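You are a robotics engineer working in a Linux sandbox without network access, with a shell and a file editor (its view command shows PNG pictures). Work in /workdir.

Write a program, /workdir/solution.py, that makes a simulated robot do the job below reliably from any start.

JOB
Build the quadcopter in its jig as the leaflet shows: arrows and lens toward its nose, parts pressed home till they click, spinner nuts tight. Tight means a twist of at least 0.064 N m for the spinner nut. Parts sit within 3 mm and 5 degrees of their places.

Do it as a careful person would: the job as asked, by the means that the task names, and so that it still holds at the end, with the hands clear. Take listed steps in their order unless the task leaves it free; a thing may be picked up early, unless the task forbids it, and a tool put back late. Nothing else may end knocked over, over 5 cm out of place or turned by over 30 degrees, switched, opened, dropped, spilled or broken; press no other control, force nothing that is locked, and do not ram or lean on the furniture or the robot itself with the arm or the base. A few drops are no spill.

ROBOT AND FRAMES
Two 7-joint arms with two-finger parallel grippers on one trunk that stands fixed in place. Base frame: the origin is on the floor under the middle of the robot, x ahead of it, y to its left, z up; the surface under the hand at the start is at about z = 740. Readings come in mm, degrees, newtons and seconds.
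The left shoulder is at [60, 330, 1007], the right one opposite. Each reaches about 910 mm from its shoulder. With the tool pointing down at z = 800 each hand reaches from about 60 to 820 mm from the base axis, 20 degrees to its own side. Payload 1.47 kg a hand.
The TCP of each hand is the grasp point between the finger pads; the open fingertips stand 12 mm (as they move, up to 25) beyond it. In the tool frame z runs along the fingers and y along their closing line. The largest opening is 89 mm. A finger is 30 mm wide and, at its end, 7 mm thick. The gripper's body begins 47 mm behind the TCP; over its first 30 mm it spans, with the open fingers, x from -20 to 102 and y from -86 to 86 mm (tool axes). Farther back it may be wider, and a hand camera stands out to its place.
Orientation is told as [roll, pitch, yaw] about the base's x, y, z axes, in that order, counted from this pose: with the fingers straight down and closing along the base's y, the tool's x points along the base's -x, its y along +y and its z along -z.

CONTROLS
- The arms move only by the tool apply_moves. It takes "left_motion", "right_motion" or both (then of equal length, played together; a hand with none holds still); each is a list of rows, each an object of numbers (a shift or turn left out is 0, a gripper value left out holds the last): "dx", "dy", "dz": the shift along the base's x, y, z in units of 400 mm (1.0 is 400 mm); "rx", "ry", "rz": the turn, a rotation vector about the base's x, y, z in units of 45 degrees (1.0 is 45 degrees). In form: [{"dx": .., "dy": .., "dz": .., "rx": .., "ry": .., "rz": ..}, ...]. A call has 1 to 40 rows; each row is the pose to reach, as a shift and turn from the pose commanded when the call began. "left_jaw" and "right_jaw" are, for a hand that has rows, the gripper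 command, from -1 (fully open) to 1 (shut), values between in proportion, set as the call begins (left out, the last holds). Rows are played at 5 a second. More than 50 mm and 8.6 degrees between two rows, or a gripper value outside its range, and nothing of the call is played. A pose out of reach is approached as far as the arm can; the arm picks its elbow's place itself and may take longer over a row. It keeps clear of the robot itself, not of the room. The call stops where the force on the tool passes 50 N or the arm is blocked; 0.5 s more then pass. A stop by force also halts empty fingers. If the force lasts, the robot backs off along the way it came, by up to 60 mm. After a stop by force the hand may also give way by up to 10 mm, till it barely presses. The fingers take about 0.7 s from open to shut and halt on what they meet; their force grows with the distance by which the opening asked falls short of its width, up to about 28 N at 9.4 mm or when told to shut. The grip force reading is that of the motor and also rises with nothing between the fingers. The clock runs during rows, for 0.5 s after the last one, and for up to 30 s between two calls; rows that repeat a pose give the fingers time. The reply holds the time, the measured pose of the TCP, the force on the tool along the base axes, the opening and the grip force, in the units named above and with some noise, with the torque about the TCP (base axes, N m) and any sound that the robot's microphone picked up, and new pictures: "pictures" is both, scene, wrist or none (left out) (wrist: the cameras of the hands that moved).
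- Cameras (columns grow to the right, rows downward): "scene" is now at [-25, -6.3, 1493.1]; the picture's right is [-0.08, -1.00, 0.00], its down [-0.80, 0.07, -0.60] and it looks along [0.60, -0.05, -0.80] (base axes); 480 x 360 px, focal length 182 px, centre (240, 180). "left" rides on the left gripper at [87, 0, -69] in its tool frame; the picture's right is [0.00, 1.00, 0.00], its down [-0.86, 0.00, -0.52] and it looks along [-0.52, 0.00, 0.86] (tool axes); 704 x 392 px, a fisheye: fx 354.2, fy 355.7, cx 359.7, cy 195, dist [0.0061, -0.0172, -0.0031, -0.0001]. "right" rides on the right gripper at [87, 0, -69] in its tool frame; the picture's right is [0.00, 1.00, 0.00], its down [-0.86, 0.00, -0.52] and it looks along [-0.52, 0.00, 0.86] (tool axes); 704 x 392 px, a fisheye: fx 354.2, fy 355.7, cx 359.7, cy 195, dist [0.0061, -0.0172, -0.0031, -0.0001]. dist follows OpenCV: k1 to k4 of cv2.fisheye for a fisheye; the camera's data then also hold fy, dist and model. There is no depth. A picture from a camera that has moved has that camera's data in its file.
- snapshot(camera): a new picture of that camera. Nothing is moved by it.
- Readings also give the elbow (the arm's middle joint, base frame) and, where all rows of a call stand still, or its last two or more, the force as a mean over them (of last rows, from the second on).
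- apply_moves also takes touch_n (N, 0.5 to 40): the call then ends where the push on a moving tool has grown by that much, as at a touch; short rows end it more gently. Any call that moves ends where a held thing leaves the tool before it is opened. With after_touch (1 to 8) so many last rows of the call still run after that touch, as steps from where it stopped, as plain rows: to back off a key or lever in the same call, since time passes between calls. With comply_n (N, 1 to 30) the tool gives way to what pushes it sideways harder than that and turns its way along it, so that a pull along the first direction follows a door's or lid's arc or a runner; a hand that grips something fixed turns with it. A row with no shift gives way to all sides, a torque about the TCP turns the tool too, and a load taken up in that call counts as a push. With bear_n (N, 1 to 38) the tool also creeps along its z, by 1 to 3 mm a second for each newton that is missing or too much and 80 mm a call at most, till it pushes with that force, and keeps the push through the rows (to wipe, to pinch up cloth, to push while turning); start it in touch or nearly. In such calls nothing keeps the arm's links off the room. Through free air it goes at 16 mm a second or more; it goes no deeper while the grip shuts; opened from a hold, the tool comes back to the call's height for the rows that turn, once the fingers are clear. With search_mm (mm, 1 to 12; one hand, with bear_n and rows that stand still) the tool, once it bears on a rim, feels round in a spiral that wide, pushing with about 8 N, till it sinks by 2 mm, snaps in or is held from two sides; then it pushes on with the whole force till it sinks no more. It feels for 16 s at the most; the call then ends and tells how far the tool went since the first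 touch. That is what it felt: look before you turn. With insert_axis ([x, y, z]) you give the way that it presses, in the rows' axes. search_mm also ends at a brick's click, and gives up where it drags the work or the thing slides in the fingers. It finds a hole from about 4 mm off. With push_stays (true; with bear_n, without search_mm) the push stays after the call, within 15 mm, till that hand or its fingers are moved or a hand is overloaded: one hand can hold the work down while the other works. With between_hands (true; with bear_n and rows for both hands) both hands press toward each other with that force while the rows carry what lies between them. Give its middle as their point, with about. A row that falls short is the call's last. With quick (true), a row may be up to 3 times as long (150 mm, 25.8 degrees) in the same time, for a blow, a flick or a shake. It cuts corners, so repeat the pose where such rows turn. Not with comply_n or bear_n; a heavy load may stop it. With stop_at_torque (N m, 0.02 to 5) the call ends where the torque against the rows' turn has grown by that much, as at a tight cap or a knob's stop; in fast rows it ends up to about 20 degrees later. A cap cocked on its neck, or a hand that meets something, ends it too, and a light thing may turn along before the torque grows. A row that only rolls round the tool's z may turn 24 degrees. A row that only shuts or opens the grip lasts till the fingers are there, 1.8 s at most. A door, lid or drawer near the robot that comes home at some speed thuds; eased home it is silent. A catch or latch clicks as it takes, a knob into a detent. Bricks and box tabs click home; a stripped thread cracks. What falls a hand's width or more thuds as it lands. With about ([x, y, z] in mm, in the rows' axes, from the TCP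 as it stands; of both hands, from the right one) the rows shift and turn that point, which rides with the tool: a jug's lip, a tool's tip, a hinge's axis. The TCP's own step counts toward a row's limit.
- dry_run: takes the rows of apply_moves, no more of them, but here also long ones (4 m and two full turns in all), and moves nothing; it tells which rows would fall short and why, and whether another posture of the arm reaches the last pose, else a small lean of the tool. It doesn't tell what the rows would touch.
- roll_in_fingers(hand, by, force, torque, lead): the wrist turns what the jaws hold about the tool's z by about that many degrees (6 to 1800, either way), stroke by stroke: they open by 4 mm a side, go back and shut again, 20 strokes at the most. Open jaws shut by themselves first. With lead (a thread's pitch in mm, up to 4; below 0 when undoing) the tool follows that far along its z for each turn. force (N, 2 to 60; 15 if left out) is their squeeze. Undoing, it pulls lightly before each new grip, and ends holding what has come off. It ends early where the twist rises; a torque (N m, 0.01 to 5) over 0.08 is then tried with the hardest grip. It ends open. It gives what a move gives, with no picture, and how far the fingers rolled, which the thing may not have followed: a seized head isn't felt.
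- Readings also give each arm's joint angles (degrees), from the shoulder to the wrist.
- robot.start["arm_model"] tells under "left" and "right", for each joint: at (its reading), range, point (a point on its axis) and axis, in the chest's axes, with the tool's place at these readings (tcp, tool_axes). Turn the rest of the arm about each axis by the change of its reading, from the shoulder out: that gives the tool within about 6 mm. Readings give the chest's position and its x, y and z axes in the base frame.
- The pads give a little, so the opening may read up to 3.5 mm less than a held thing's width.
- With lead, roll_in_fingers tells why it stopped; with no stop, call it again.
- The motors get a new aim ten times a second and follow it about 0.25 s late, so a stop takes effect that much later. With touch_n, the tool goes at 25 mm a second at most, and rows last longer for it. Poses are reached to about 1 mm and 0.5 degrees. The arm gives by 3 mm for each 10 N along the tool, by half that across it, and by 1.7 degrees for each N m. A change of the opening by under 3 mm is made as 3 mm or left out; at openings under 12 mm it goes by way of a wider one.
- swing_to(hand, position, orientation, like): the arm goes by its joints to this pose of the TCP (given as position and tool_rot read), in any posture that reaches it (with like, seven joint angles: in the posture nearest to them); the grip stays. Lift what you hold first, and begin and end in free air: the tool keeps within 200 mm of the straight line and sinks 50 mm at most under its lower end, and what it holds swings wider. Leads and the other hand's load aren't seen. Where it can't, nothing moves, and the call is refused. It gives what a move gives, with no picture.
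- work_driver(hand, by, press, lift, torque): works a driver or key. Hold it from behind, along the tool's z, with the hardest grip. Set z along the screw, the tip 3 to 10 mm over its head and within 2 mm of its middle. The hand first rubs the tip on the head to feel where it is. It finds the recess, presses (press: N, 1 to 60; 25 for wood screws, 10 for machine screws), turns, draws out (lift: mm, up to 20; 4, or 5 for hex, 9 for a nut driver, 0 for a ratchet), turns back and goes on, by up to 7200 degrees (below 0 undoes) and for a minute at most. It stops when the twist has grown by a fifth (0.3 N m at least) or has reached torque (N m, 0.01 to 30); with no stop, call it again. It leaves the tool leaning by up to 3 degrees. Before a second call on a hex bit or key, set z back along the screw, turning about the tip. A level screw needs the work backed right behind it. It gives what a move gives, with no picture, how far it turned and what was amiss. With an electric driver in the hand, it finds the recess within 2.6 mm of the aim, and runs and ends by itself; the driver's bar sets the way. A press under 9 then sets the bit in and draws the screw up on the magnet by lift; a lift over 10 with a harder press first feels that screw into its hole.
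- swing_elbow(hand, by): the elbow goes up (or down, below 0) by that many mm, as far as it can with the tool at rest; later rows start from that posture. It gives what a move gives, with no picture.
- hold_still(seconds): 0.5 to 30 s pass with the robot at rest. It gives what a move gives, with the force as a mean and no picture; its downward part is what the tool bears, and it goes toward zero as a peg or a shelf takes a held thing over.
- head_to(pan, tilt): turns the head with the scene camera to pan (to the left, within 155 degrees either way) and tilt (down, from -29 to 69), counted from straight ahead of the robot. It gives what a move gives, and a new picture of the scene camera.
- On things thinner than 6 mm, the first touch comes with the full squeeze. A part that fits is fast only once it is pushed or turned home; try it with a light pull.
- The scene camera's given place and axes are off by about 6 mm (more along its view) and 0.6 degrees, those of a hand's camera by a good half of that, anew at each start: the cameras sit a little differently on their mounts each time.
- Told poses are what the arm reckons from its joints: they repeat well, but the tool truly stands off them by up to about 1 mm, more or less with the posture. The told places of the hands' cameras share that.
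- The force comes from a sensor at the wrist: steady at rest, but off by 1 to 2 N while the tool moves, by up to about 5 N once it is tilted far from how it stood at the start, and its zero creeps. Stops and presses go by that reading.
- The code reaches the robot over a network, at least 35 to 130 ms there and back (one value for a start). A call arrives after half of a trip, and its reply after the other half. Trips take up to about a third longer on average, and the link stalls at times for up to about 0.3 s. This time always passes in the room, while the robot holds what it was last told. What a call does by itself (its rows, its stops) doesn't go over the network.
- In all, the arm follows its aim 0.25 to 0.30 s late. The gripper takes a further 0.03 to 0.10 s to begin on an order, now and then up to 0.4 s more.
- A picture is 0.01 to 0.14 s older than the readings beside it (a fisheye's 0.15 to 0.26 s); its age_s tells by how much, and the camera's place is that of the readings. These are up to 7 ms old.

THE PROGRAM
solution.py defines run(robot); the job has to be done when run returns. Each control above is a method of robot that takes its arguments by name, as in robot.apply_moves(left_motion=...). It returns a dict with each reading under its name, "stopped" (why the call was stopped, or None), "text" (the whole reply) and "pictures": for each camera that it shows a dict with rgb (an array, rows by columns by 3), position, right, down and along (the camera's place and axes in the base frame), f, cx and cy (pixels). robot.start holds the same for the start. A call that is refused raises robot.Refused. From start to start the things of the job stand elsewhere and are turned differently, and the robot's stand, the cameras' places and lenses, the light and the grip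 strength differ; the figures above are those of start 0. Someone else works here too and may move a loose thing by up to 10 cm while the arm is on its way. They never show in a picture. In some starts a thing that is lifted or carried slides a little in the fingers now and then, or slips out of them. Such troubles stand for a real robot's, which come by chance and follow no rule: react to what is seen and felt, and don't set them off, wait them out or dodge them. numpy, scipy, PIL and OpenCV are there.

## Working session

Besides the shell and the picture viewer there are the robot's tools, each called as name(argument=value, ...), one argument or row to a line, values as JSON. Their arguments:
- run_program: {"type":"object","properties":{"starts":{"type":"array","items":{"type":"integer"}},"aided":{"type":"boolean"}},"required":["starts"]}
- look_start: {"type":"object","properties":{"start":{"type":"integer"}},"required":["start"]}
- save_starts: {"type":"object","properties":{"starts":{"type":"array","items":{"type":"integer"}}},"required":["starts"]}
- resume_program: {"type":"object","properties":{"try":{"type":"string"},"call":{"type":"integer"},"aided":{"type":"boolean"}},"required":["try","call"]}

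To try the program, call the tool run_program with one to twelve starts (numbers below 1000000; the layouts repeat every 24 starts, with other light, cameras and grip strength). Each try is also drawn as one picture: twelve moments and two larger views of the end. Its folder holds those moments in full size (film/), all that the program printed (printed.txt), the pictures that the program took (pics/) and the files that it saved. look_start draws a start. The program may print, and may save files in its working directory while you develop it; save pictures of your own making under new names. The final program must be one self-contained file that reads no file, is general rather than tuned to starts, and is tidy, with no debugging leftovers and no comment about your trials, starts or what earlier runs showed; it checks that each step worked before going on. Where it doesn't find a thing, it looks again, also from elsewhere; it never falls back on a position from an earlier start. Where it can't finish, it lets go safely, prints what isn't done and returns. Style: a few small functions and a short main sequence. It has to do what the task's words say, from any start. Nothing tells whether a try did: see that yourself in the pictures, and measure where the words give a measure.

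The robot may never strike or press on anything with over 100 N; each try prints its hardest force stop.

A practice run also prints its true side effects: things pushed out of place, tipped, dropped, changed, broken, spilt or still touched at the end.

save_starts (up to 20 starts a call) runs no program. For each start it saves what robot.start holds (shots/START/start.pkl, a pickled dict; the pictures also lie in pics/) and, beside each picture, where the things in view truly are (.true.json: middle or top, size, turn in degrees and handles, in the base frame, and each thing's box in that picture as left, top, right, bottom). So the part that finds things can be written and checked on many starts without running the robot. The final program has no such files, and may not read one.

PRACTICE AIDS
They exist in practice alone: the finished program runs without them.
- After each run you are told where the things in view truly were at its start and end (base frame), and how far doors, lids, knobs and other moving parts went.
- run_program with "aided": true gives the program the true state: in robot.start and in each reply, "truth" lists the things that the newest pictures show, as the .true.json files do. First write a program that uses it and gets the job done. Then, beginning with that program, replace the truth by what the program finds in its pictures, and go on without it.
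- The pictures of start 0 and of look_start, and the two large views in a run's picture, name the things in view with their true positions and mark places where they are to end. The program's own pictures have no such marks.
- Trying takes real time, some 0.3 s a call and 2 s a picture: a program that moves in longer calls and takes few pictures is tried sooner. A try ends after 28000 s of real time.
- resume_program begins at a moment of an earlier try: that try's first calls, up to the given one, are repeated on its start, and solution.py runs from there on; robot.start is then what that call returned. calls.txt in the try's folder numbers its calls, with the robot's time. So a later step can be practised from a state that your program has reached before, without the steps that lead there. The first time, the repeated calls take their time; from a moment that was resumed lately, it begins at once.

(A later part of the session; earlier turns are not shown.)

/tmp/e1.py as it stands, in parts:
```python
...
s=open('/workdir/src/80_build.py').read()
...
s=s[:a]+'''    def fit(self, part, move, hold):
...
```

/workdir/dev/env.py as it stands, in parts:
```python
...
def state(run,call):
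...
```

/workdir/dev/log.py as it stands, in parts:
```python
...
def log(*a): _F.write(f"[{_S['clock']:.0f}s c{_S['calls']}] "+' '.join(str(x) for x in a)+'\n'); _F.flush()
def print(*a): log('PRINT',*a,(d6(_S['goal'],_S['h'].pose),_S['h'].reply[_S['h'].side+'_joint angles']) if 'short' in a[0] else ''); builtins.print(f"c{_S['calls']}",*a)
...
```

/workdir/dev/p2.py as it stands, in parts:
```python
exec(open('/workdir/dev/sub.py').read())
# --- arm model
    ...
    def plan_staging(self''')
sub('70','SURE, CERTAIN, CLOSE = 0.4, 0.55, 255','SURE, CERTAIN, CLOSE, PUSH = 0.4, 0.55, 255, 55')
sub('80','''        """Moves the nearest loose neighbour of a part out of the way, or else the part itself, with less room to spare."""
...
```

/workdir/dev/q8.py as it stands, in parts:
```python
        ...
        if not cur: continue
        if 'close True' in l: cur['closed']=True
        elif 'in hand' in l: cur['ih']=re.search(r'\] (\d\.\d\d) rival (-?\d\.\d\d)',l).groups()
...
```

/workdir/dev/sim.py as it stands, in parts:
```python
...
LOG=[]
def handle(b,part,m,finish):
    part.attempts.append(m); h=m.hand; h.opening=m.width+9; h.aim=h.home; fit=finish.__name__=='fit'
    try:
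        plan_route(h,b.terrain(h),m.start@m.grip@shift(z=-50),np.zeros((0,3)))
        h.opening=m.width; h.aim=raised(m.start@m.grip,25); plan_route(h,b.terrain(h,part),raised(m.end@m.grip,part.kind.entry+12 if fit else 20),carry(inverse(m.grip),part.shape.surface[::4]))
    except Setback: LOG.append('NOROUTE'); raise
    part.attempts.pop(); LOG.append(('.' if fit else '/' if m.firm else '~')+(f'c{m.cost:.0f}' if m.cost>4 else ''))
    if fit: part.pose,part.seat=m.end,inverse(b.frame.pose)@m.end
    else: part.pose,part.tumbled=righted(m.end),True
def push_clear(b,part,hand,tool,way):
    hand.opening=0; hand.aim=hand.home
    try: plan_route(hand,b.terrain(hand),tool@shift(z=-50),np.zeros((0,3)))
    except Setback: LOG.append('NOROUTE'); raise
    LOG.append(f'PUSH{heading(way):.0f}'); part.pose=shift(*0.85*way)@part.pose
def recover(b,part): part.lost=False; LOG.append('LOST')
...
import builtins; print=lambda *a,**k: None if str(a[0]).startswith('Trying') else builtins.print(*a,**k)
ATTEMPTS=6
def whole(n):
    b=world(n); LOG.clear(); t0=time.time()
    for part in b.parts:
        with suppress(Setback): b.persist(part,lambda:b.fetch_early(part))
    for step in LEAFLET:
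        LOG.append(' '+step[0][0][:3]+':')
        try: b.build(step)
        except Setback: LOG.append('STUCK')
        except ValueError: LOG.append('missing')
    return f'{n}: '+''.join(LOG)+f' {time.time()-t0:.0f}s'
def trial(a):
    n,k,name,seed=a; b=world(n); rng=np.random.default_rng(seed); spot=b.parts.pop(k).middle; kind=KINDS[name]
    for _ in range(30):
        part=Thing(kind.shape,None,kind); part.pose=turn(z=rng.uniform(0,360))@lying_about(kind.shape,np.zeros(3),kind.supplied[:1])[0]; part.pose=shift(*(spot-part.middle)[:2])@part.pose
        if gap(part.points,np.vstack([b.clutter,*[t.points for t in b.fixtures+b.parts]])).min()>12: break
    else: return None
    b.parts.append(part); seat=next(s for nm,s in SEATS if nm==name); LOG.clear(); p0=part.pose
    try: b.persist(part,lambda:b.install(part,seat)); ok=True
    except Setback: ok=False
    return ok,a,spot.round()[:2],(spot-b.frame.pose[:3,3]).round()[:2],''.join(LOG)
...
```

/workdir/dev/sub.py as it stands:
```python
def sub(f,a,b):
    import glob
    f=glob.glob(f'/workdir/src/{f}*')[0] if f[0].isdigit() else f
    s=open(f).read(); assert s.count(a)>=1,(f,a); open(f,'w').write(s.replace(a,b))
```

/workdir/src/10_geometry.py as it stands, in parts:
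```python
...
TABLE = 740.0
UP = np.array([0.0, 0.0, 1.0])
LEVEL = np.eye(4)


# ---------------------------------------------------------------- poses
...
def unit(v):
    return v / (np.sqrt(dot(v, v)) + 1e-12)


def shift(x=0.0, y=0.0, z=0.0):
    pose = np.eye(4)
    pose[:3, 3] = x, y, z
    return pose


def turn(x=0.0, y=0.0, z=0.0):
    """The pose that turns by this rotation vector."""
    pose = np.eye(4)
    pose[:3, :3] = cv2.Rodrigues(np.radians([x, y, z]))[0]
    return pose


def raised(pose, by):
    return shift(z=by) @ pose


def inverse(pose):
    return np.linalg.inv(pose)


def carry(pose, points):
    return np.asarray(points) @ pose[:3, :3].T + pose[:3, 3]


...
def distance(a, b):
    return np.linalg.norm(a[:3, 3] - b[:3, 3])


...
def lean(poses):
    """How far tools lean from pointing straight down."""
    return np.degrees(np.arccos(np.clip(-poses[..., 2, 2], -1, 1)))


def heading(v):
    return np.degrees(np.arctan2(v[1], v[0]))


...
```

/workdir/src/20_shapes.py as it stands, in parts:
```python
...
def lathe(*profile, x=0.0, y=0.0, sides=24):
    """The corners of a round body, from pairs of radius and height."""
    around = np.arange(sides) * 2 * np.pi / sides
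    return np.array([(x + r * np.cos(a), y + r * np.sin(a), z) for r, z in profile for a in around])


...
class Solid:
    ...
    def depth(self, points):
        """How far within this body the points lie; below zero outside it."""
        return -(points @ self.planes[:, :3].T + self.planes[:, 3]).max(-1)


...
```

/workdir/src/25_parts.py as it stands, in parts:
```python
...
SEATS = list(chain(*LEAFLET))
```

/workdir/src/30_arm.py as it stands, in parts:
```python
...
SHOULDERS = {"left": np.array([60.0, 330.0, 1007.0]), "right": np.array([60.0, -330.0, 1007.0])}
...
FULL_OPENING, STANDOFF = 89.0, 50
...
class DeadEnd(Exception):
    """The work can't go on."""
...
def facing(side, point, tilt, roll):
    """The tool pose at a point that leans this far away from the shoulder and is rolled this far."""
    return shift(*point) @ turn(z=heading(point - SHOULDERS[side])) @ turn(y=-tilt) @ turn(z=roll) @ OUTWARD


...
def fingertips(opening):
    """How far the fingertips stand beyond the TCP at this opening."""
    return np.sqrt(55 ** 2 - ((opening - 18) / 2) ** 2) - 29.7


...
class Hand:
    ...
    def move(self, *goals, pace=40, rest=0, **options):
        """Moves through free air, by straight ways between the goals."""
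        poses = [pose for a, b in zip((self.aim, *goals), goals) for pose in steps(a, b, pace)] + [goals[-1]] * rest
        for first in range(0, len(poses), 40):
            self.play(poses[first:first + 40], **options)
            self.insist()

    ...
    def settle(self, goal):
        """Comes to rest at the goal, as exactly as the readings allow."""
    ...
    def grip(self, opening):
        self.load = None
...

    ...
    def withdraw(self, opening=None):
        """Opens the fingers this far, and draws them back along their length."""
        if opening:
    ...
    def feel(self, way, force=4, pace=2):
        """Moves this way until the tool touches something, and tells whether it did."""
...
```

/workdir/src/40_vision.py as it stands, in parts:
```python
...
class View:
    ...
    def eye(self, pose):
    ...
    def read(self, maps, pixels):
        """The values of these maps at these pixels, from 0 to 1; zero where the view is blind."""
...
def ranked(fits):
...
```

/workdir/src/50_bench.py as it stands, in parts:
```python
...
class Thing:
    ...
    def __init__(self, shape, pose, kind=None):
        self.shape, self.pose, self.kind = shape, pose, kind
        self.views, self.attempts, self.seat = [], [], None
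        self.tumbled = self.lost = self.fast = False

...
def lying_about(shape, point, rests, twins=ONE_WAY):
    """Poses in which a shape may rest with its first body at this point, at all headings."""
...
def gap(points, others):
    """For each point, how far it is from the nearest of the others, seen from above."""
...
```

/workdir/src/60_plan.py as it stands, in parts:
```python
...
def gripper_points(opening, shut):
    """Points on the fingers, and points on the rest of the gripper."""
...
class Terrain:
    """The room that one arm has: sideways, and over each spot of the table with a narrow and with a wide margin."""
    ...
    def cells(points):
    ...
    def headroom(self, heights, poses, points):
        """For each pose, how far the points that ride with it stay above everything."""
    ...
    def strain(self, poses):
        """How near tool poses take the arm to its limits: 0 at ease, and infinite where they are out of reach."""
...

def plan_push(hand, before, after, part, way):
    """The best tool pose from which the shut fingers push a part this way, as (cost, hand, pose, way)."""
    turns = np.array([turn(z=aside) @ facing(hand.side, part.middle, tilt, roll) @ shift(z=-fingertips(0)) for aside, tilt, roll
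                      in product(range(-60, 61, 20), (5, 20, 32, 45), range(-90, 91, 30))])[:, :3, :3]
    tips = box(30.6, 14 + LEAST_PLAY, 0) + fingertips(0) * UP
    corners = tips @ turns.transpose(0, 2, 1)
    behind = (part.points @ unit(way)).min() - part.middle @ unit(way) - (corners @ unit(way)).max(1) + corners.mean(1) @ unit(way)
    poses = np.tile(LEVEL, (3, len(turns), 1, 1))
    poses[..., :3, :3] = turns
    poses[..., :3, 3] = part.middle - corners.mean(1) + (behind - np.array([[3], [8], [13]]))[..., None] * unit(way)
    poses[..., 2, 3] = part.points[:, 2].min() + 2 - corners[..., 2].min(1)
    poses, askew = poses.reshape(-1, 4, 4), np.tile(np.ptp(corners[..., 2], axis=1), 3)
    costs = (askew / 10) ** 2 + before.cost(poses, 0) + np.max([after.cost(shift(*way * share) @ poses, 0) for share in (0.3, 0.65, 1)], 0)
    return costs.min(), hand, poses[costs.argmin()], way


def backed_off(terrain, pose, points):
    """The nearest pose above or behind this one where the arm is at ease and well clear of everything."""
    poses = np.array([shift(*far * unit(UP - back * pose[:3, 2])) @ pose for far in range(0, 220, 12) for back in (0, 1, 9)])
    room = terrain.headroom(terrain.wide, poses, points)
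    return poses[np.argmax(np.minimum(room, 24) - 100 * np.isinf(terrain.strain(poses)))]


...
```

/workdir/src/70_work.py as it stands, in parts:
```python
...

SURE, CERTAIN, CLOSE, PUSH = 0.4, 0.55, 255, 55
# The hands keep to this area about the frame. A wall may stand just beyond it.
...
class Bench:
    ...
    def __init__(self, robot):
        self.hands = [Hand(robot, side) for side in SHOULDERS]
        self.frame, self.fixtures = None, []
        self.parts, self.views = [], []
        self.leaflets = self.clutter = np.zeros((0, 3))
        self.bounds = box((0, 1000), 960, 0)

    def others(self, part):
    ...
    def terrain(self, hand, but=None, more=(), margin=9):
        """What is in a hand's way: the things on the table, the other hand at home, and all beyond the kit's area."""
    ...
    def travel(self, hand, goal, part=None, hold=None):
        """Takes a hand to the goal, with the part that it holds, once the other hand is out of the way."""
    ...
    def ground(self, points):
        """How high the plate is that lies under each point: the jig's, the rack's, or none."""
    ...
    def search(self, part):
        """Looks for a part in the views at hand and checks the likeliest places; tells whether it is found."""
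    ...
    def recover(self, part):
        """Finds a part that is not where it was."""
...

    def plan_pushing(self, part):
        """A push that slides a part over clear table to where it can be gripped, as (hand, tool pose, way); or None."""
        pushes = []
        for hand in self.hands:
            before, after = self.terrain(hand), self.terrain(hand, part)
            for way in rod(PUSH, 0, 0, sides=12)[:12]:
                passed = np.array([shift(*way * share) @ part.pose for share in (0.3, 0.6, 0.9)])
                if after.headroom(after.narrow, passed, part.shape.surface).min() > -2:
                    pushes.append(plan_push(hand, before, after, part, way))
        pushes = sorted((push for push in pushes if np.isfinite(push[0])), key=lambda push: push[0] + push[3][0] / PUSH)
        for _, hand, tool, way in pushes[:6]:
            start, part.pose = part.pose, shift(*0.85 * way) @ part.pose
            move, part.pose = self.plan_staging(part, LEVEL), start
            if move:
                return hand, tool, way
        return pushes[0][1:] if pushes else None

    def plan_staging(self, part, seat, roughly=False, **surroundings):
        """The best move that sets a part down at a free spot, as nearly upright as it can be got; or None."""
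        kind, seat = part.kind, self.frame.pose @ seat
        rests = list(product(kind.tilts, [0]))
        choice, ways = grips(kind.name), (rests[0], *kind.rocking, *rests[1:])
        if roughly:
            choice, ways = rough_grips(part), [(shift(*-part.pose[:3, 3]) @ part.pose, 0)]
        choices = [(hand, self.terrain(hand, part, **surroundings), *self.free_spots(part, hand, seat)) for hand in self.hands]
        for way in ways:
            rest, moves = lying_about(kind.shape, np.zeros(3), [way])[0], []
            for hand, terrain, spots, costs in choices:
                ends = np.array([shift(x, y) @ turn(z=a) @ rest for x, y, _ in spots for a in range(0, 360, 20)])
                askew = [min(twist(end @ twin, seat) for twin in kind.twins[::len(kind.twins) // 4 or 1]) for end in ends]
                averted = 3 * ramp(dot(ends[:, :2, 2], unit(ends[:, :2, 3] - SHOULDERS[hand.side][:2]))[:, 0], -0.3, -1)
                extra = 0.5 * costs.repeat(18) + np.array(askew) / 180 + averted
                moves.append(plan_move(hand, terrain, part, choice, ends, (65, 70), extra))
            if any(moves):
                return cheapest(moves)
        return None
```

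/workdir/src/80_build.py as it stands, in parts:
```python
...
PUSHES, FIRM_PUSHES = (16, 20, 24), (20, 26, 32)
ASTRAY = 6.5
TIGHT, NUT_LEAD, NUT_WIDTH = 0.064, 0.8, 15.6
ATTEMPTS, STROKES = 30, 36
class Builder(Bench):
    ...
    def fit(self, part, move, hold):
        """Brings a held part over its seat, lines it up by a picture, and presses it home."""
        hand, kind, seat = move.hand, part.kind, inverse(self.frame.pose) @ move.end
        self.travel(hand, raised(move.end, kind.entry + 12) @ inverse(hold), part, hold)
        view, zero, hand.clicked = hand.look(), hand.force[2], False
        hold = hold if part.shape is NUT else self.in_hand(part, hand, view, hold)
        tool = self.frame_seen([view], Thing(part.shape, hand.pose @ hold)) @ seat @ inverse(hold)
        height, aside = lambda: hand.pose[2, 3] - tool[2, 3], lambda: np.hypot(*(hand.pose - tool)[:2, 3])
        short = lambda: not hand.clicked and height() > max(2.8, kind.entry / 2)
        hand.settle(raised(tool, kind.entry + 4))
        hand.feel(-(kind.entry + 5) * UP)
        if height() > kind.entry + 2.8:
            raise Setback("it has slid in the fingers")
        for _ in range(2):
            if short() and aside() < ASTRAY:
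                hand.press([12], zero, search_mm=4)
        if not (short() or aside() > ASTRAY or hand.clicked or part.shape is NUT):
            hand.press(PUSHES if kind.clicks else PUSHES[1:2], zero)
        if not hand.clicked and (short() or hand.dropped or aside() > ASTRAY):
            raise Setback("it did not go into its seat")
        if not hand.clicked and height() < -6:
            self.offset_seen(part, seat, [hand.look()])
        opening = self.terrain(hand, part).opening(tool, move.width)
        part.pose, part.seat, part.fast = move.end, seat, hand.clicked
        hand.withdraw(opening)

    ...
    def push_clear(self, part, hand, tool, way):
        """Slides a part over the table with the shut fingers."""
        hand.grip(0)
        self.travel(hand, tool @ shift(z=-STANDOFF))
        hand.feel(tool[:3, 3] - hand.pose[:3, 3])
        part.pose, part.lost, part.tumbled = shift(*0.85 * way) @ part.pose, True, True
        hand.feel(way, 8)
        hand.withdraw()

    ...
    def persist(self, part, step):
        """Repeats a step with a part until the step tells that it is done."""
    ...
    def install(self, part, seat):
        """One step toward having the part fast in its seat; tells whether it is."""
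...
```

```bash
cd /workdir; python - <<'E'
exec(open('/workdir/dev/sub.py').read())
sub('80','ASTRAY = 6.5\n','')
sub('80','''        height, aside = lambda: hand.pose[2, 3] - tool[2, 3], lambda: np.hypot(*(hand.pose - tool)[:2, 3])
''','''        height = lambda: hand.pose[2, 3] - tool[2, 3]
        astray = lambda: np.hypot(*(hand.pose - tool)[:2, 3]) > (7 if kind.clicks else 5)
''')
sub('80','aside() < ASTRAY','not astray()'); sub('80','aside() > ASTRAY','astray()')
import re,glob,numpy as np
v=[np.hypot(*map(float,re.search(r'F\[\s*(\S+)\s+(\S+)',l).groups())) for f in glob.glob('runs/04[456]_*/log.txt') for l in open(f) if 'close True' in l]
print(len(v),np.sort(v)[-8:].round(1))
E
cat > dev/drop.py <<'E'
exec(open('/workdir/dev/sim.py').read().split("if __name__=='__main__':\n    from")[0])
def dropped(a):
    run,name,seed,zone=a; rng=np.random.default_rng(seed)
    calls=sorted(int(f.split('_')[-1][:-4]) for f in glob.glob(f'/workdir/runs/{run}/state_*'))
    for c in calls:
        b=state(run,c); todo=[n for n,_ in SEATS][sum(p.seat is not None for p in b.parts):]
        if todo[0]==name: break
    for p in b.parts: p.lost=False; p.fast=p.seat is not None
    part=[p for p in b.parts if p.kind.name==name and p.seat is None][0]; kind=part.kind
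    solid=[(t.pose,s) for t in b.fixtures+b.others(part) for s in t.shape.solids]
    for _ in range(500):
        base=b.frame.pose if zone!='rack' else b.fixtures[2].pose
        at=carry(base,np.r_[rng.uniform(-1,1,2)*((115,125) if zone!='rack' else (150,60)),0])
        tilt=kind.tilts[1] if name in('nut','motor') and rng.random()<.85 else kind.tilts[rng.integers(len(kind.tilts))]
        P=lying_about(kind.shape,at,[(tilt,b.ground(at))]); part.pose=raised(P[rng.integers(len(P))],0.3); pts=part.points
        if all(s.depth(carry(inverse(T),pts)).max()<0 for T,s in solid) and b.terrain(b.hands[0],part).narrow[Terrain.cells(part.middle)]<TABLE+(22 if name!='nut' else 24)+1e3*(name=='nut')*(gap(part.middle,b.frame.points)>3): break
    else: return None
    part.tumbled=True; seat=next(s for nm,s in SEATS if nm==name and not any(p.seat is not None and p.kind.name==nm and distance(p.seat,s)<1 for p in b.parts)); LOG.clear(); p0=carry(inverse(b.frame.pose),part.middle); t0=time.time()
    try: b.persist(part,lambda:b.install(part,seat) or part.seat is not None); ok=True
    except DeadEnd: ok=False
    return ok,a,p0.round(),''.join(LOG),round(time.time()-t0)
ATTEMPTS=4
if __name__=='__main__':
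    from multiprocessing import Pool
    runs=['046_start79','046_start82','046_start97','045_start72']
    J=[(runs[i%4],sys.argv[1],i,sys.argv[3]) for i in range(int(sys.argv[2]))]
    with Pool(2) as pool: R=[r for r in pool.imap(dropped,J) if r]
    for r in R:
        if not r[0] or 'PUSH' in r[3] or '~' in r[3]: print(r[0],r[1][0][4:],r[1][2],*r[2:])
    print(len(R),sum(r[0] for r in R))
E
sed -i 's/with suppress(Setback): b.persist/with suppress(DeadEnd): b.persist/; s/except Setback: LOG.append(.STUCK.)/except DeadEnd: LOG.append("STUCK")/; s/    except Setback: ok=False/    except DeadEnd: ok=False/; s/if fit: part.pose,part.seat=m.end,inverse(b.frame.pose)@m.end/if fit: part.pose,part.seat,part.fast=m.end,inverse(b.frame.pose)@m.end,True/' dev/sim.py
time python dev/drop.py nut 60 jig
```

```text
820 [ 2.5  2.5  2.7  2.8  3.1  3.5  3.8 16.2]
False start79 0 [ 28. -58.  18.] LOSTLOSTLOST 19
False start97 2 [20. 55. 18.] LOSTLOSTLOST 22
True start72 3 [ 56. 111.   9.] ~c5/c4. 3
False start79 4 [102.   3.  10.] //// 4
False start82 5 [-103.  -33.    8.] LOSTLOSTLOST 14
False start97 6 [ 11. -37.  18.] LOSTLOSTLOST 21
False start72 7 [-47.  90.  19.] LOSTLOSTLOST 19
False start82 9 [ 87. -50.  18.] LOSTLOSTLOST 24
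False start72 11 [-84.   3.  19.] LOSTLOSTLOST 19
True start79 12 [-59. 109.   8.] ~c5/c4. 3
True start82 13 [81. 91. 18.] ~c6/c4. 4
False start97 14 [ 78. -38.  18.] LOSTLOSTLOST 23
False start82 17 [29. 61. 18.] LOSTLOSTLOST 26
False start97 18 [-21.  51.  18.] LOSTLOSTLOST 19
True start72 19 [-21. 109.   9.] ~c6/. 4
False start79 20 [ -17. -107.    8.] LOSTLOSTLOST 13
False start97 22 [-31. -79.  18.] LOSTLOSTLOST 19
False start72 23 [32. 87. 19.] LOSTLOSTLOST 23
True start79 24 [-18. 113.   8.] ~c6/c5. 3
False start72 27 [100.  69.   9.] /LOSTLOST 13
False start79 28 [-103.  -43.   10.] LOSTLOSTLOST 28
False start82 29 [-101.    4.    8.] LOSTLOSTLOST 13
False start79 32 [-78.  15.  18.] LOSTLOSTLOST 17
False start79 36 [-73. -25.  20.] LOSTLOSTLOST 33
False start82 37 [-103.  -50.    8.] LOSTLOSTLOST 13
False start79 40 [ 40. 105.   8.] LOSTLOSTLOST 14
True start82 41 [104.  63.   8.] ~c6/. 3
False start79 44 [-90. -62.  18.] LOSTLOSTLOST 15
False start79 48 [37. 94. 18.] LOSTLOSTLOST 21
False start97 50 [-64.  38.  18.] LOSTLOSTLOST 15
False start72 51 [103. -52.   9.] LOSTLOSTLOST 14
False start82 53 [-109.   55.    8.] LOSTLOSTLOST 13
False start97 58 [-41.  97.  18.] LOSTLOSTLOST 18
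60 33
real	4m44.368s
user	9m0.989s
sys	0m7.764s
```

```bash
cd /workdir; cat > /tmp/e4.py <<'E'
exec(open('/workdir/dev/sub.py').read())
s=open('/workdir/src/60_plan.py').read()
a=s.index('def plan_push('); b=s.index('def backed_off(')
s=s[:a]+'''def plan_push(hand, terrain, part, way):
    """The best tool pose from which the shut fingers sweep a part this way, as (cost, pose). They get behind it or bear on it."""
    own = Terrain(hand.side, 0, [carry(part.pose, solid.corners) for solid in part.shape.solids], NOTHING, 0)
    (fingers, body), ahead, top = gripper_points(0, 0), unit(way), part.points[:, 2].max()
    rear = (part.middle - part.points) @ ahead
    spots = [(part.middle - back * ahead + side * np.cross(UP, ahead)) * (1, 1, 0) + top * UP
             for back in (0, *rear.max() + np.array([0, 6, 11, 19])) for side in (0, 9, -9)]
    turns = [turn(z=aside) @ facing(hand.side, part.middle, tilt, roll) @ shift(z=-fingertips(0))
             for aside, tilt, roll in product(range(-90, 91, 30), (0, 15, 30, 45), range(-90, 90, 30)) if tilt or not aside]
    poses = np.array([shift(*spot - carry(pose, fingertips(0) * UP)) @ pose for pose in turns for spot in spots])
    swept = lambda ground, heights, points: np.min([ground.headroom(heights, shift(*way * share) @ poses, points)
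                                                    for share in (0, 0.25, 0.5, 0.75, 1)], 0)
    touch = own.headroom(own.narrow, poses, fingers)
    free = np.minimum(swept(terrain, terrain.narrow, fingers) - 1, swept(terrain, terrain.wide, body) - 5)
    poses[:, 2, 3] -= np.minimum(touch, free)
    bite = -swept(own, own.narrow, fingers)
    costs = np.where((bite > 3) | (touch < free) & (poses[:, 2, 3] < top + 32), 4 / (1 + np.clip(bite, 0, 7)), np.inf)
    costs += terrain.strain(poses) + terrain.strain(shift(*way) @ poses) + (lean(poses) / 60) ** 2
    costs += np.tile([0, 0.4, 0.4], len(poses) // 3)
    return costs.min(), poses[costs.argmin()]


'''+s[b:]
open('/workdir/src/60_plan.py','w').write(s)
sub('10','LEVEL = np.eye(4)\n','LEVEL = np.eye(4)\nNOTHING = np.zeros((0, 3))\n')
sub('70','np.zeros((0, 3))','NOTHING')
s=open('/workdir/src/70_work.py').read()
a=s.index('    def plan_pushing('); b=s.index('    def plan_staging(')
s=s[:a]+'''    def plan_pushing(self, part):
        """A push that slides a part toward more room, as (hand, tool pose, way); or None."""
        things, low = self.fixtures + self.others(part), part.points[:, 2]
        points = np.vstack([self.clutter, self.leaflets, *[thing.points for thing in things]])
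        tall, level = points[points[:, 2] > low.min() + 5], np.vstack([thing.points for thing in things])
        level = np.vstack([self.clutter, self.leaflets, level[(level[:, 2] > low.min() + 2) & (level[:, 2] < low.max() - 1)]])
        reach = lambda point: min(np.linalg.norm(point - shoulder) for shoulder in SHOULDERS.values())
        merit = lambda point: min(gap(point, tall), 70) / 12 - max(reach(point) - 600, 0) / 60
        ways = [way for way in lathe((50, 0), (25, 0), sides=12) if merit(part.middle + way) > merit(part.middle)
                and gap(part.points + way * np.array([0.4, 0.7, 1])[:, None, None], level).min() > min(3, gap(part.points, level).min())]
        pushes = []
        for hand in self.hands:
            terrain = self.terrain(hand, part, margin=4)
            for way in ways:
                cost, tool = plan_push(hand, terrain, part, way)
                cost += sum(way @ earlier > 0.9 * way @ way for earlier in part.pushes)
                pushes.append((merit(part.middle + way) - cost, hand, tool, way))
        return next((push for merit, *push in ranked(pushes) if np.isfinite(merit)), None)

'''+s[b:]
open('/workdir/src/70_work.py','w').write(s)
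sub('50','self.views, self.attempts, self.seat = [], [], None','self.views, self.attempts, self.pushes, self.seat = [], [], [], None')
sub('70','SURE, CERTAIN, CLOSE, PUSH = 0.4, 0.55, 255, 55','SURE, CERTAIN, CLOSE = 0.4, 0.55, 255')
sub('80','''        hand.grip(0)
        self.travel(hand, tool @ shift(z=-STANDOFF))
        hand.feel(tool[:3, 3] - hand.pose[:3, 3])
        part.pose, part.lost, part.tumbled = shift(*0.85 * way) @ part.pose, True, True
        hand.feel(way, 8)
        hand.withdraw()''','''        part.pushes.append(way)
        hand.grip(0)
        self.travel(hand, raised(tool, STANDOFF))
        hand.settle(raised(tool, 20))
        hand.feel(-23 * UP, 3)
        part.pose, part.lost, part.tumbled = shift(*0.7 * way) @ part.pose, True, True
        hand.feel(way, 12)
        hand.move(raised(hand.aim, STANDOFF), pace=15)''')
sub('/workdir/dev/sim.py',"tool@shift(z=-50),np.zeros((0,3)))\n    except Setback: LOG.append('NOROUTE'); raise\n    LOG.append(f'PUSH{heading(way):.0f}'); part.pose=shift(*0.85*way)@part.pose","raised(tool,50),np.zeros((0,3)))\n    except Setback: LOG.append('NOROUTE'); raise\n    LOG.append(f'PUSH{heading(way):.0f}/{np.linalg.norm(way):.0f}l{lean(tool):.0f}z{carry(tool,fingertips(0)*UP)[2]-part.points[:,2].max():.0f} '); part.pose=shift(*0.7*way)@part.pose; part.pose=raised(part.pose,TABLE+b.ground(part.points).max()-part.points[:,2].min())")
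sub('/workdir/dev/sim.py',"    hand.opening=0; hand.aim=hand.home\n","    hand.opening=0; hand.aim=hand.home; part.pushes.append(way)\n")
sub('/workdir/dev/drop.py',"ATTEMPTS=4","ATTEMPTS=6")
sub('/workdir/dev/drop.py',"if __name__=='__main__':\n    from multiprocessing import Pool\n    runs","def recover(b,part): LOG.append('LOST'); raise DeadEnd()\nBuilder.recover=recover\nif __name__=='__main__':\n    from multiprocessing import Pool\n    runs")
E
python /tmp/e4.py; time python dev/drop.py nut 60 jig
```

```text
True start79 0 [ 28. -58.  18.] PUSH30/25l15z2 //. 12
True start97 2 [20. 55. 18.] PUSH-30/25l30z5 //c4. 12
True start72 3 [ 56. 111.   9.] ~c5/c4. 3
False start79 4 [102.   3.  10.] ////// 6
False start82 5 [-103.  -33.    8.] LOST 13
True start97 6 [ 11. -37.  18.] PUSH30/25l15z-1 PUSH90/25l30z6 //c4. 22
False start72 7 [-47.  90.  19.] LOST 16
False start82 9 [ 87. -50.  18.] LOST 17
False start72 11 [-84.   3.  19.] LOST 13
True start79 12 [-59. 109.   8.] ~c5/c4. 4
True start82 13 [81. 91. 18.] ~c6/c4. 5
True start97 14 [ 78. -38.  18.] PUSH-150/50l30z8 //. 15
True start82 17 [29. 61. 18.] PUSH0/25l15z2 ~c5/c4. 17
True start97 18 [-21.  51.  18.] PUSH180/25l15z2 //c4. 14
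True start72 19 [-21. 109.   9.] ~c6/. 4
True start79 20 [ -17. -107.    8.] PUSH60/50l30z-4 //c4. 14
True start97 22 [-31. -79.  18.] PUSH120/50l30z-2 PUSH60/50l15z-1 /. 26
True start72 23 [32. 87. 19.] PUSH-60/50l15z-0 //c5. 21
True start79 24 [-18. 113.   8.] ~c6/c5. 3
True start72 27 [100.  69.   9.] /PUSH120/50l15z-6 //c4. 15
False start79 28 [-103.  -43.   10.] LOST 19
False start82 29 [-101.    4.    8.] LOST 12
False start79 32 [-78.  15.  18.] LOST 13
False start79 36 [-73. -25.  20.] LOST 15
False start82 37 [-103.  -50.    8.] LOST 10
True start79 40 [ 40. 105.   8.] PUSH-30/50l30z-1 //. 11
True start82 41 [104.  63.   8.] ~c6/. 3
False start79 44 [-90. -62.  18.] LOST 14
False start79 48 [37. 94. 18.] LOST 17
False start97 50 [-64.  38.  18.] LOST 5
True start72 51 [103. -52.   9.] PUSH-120/50l30z-7 //. 15
True start82 53 [-109.   55.    8.] PUSH60/50l30z3 //c4. 14
False start97 58 [-41.  97.  18.] LOST 16
60 46
real	3m54.250s
user	7m4.562s
sys	0m26.908s
```

```bash
cd /workdir; ls; wc -l src/*.py; cat dev/build.sh; ls runs 2>/dev/null | tail -20
```

```text
dev
pics
runs
shots
solution.py
src
start0
v
  107 src/10_geometry.py
  114 src/20_shapes.py
  133 src/25_parts.py
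  224 src/30_arm.py
  311 src/40_vision.py
  169 src/50_bench.py
  225 src/60_plan.py
  266 src/70_work.py
  297 src/80_build.py
 1846 total
#!/bin/bash
# build.sh [extra files...] : concatenates src and the given dev files into solution.py, and checks that it loads
cd /workdir; cat src/*.py "$@" > solution.py; mkdir -p /tmp/chk; cd /tmp/chk
python - <<'P'
import runpy,symtable,builtins
g=runpy.run_path('/workdir/solution.py'); assert callable(g['run'])
def walk(t):
    for s in t.get_symbols():
        if s.is_global() and s.is_referenced() and s.get_name() not in g and not hasattr(builtins,s.get_name()) and s.get_name()!='RESUME' and t.get_name()!='top': print('UNDEFINED',s.get_name(),'in',t.get_name())
    for c in t.get_children(): walk(c)
walk(symtable.symtable(open('/workdir/solution.py').read(),'s','exec'))
P
wc -l /workdir/solution.py
044_start70
045_start72
045_start73
045_start74
045_start75
045_start76
045_start77
045_start78
045_start87
046_start79
046_start80
046_start81
046_start82
046_start83
046_start95
046_start97
046_start98
047_start79
047_start83
047_start95
```

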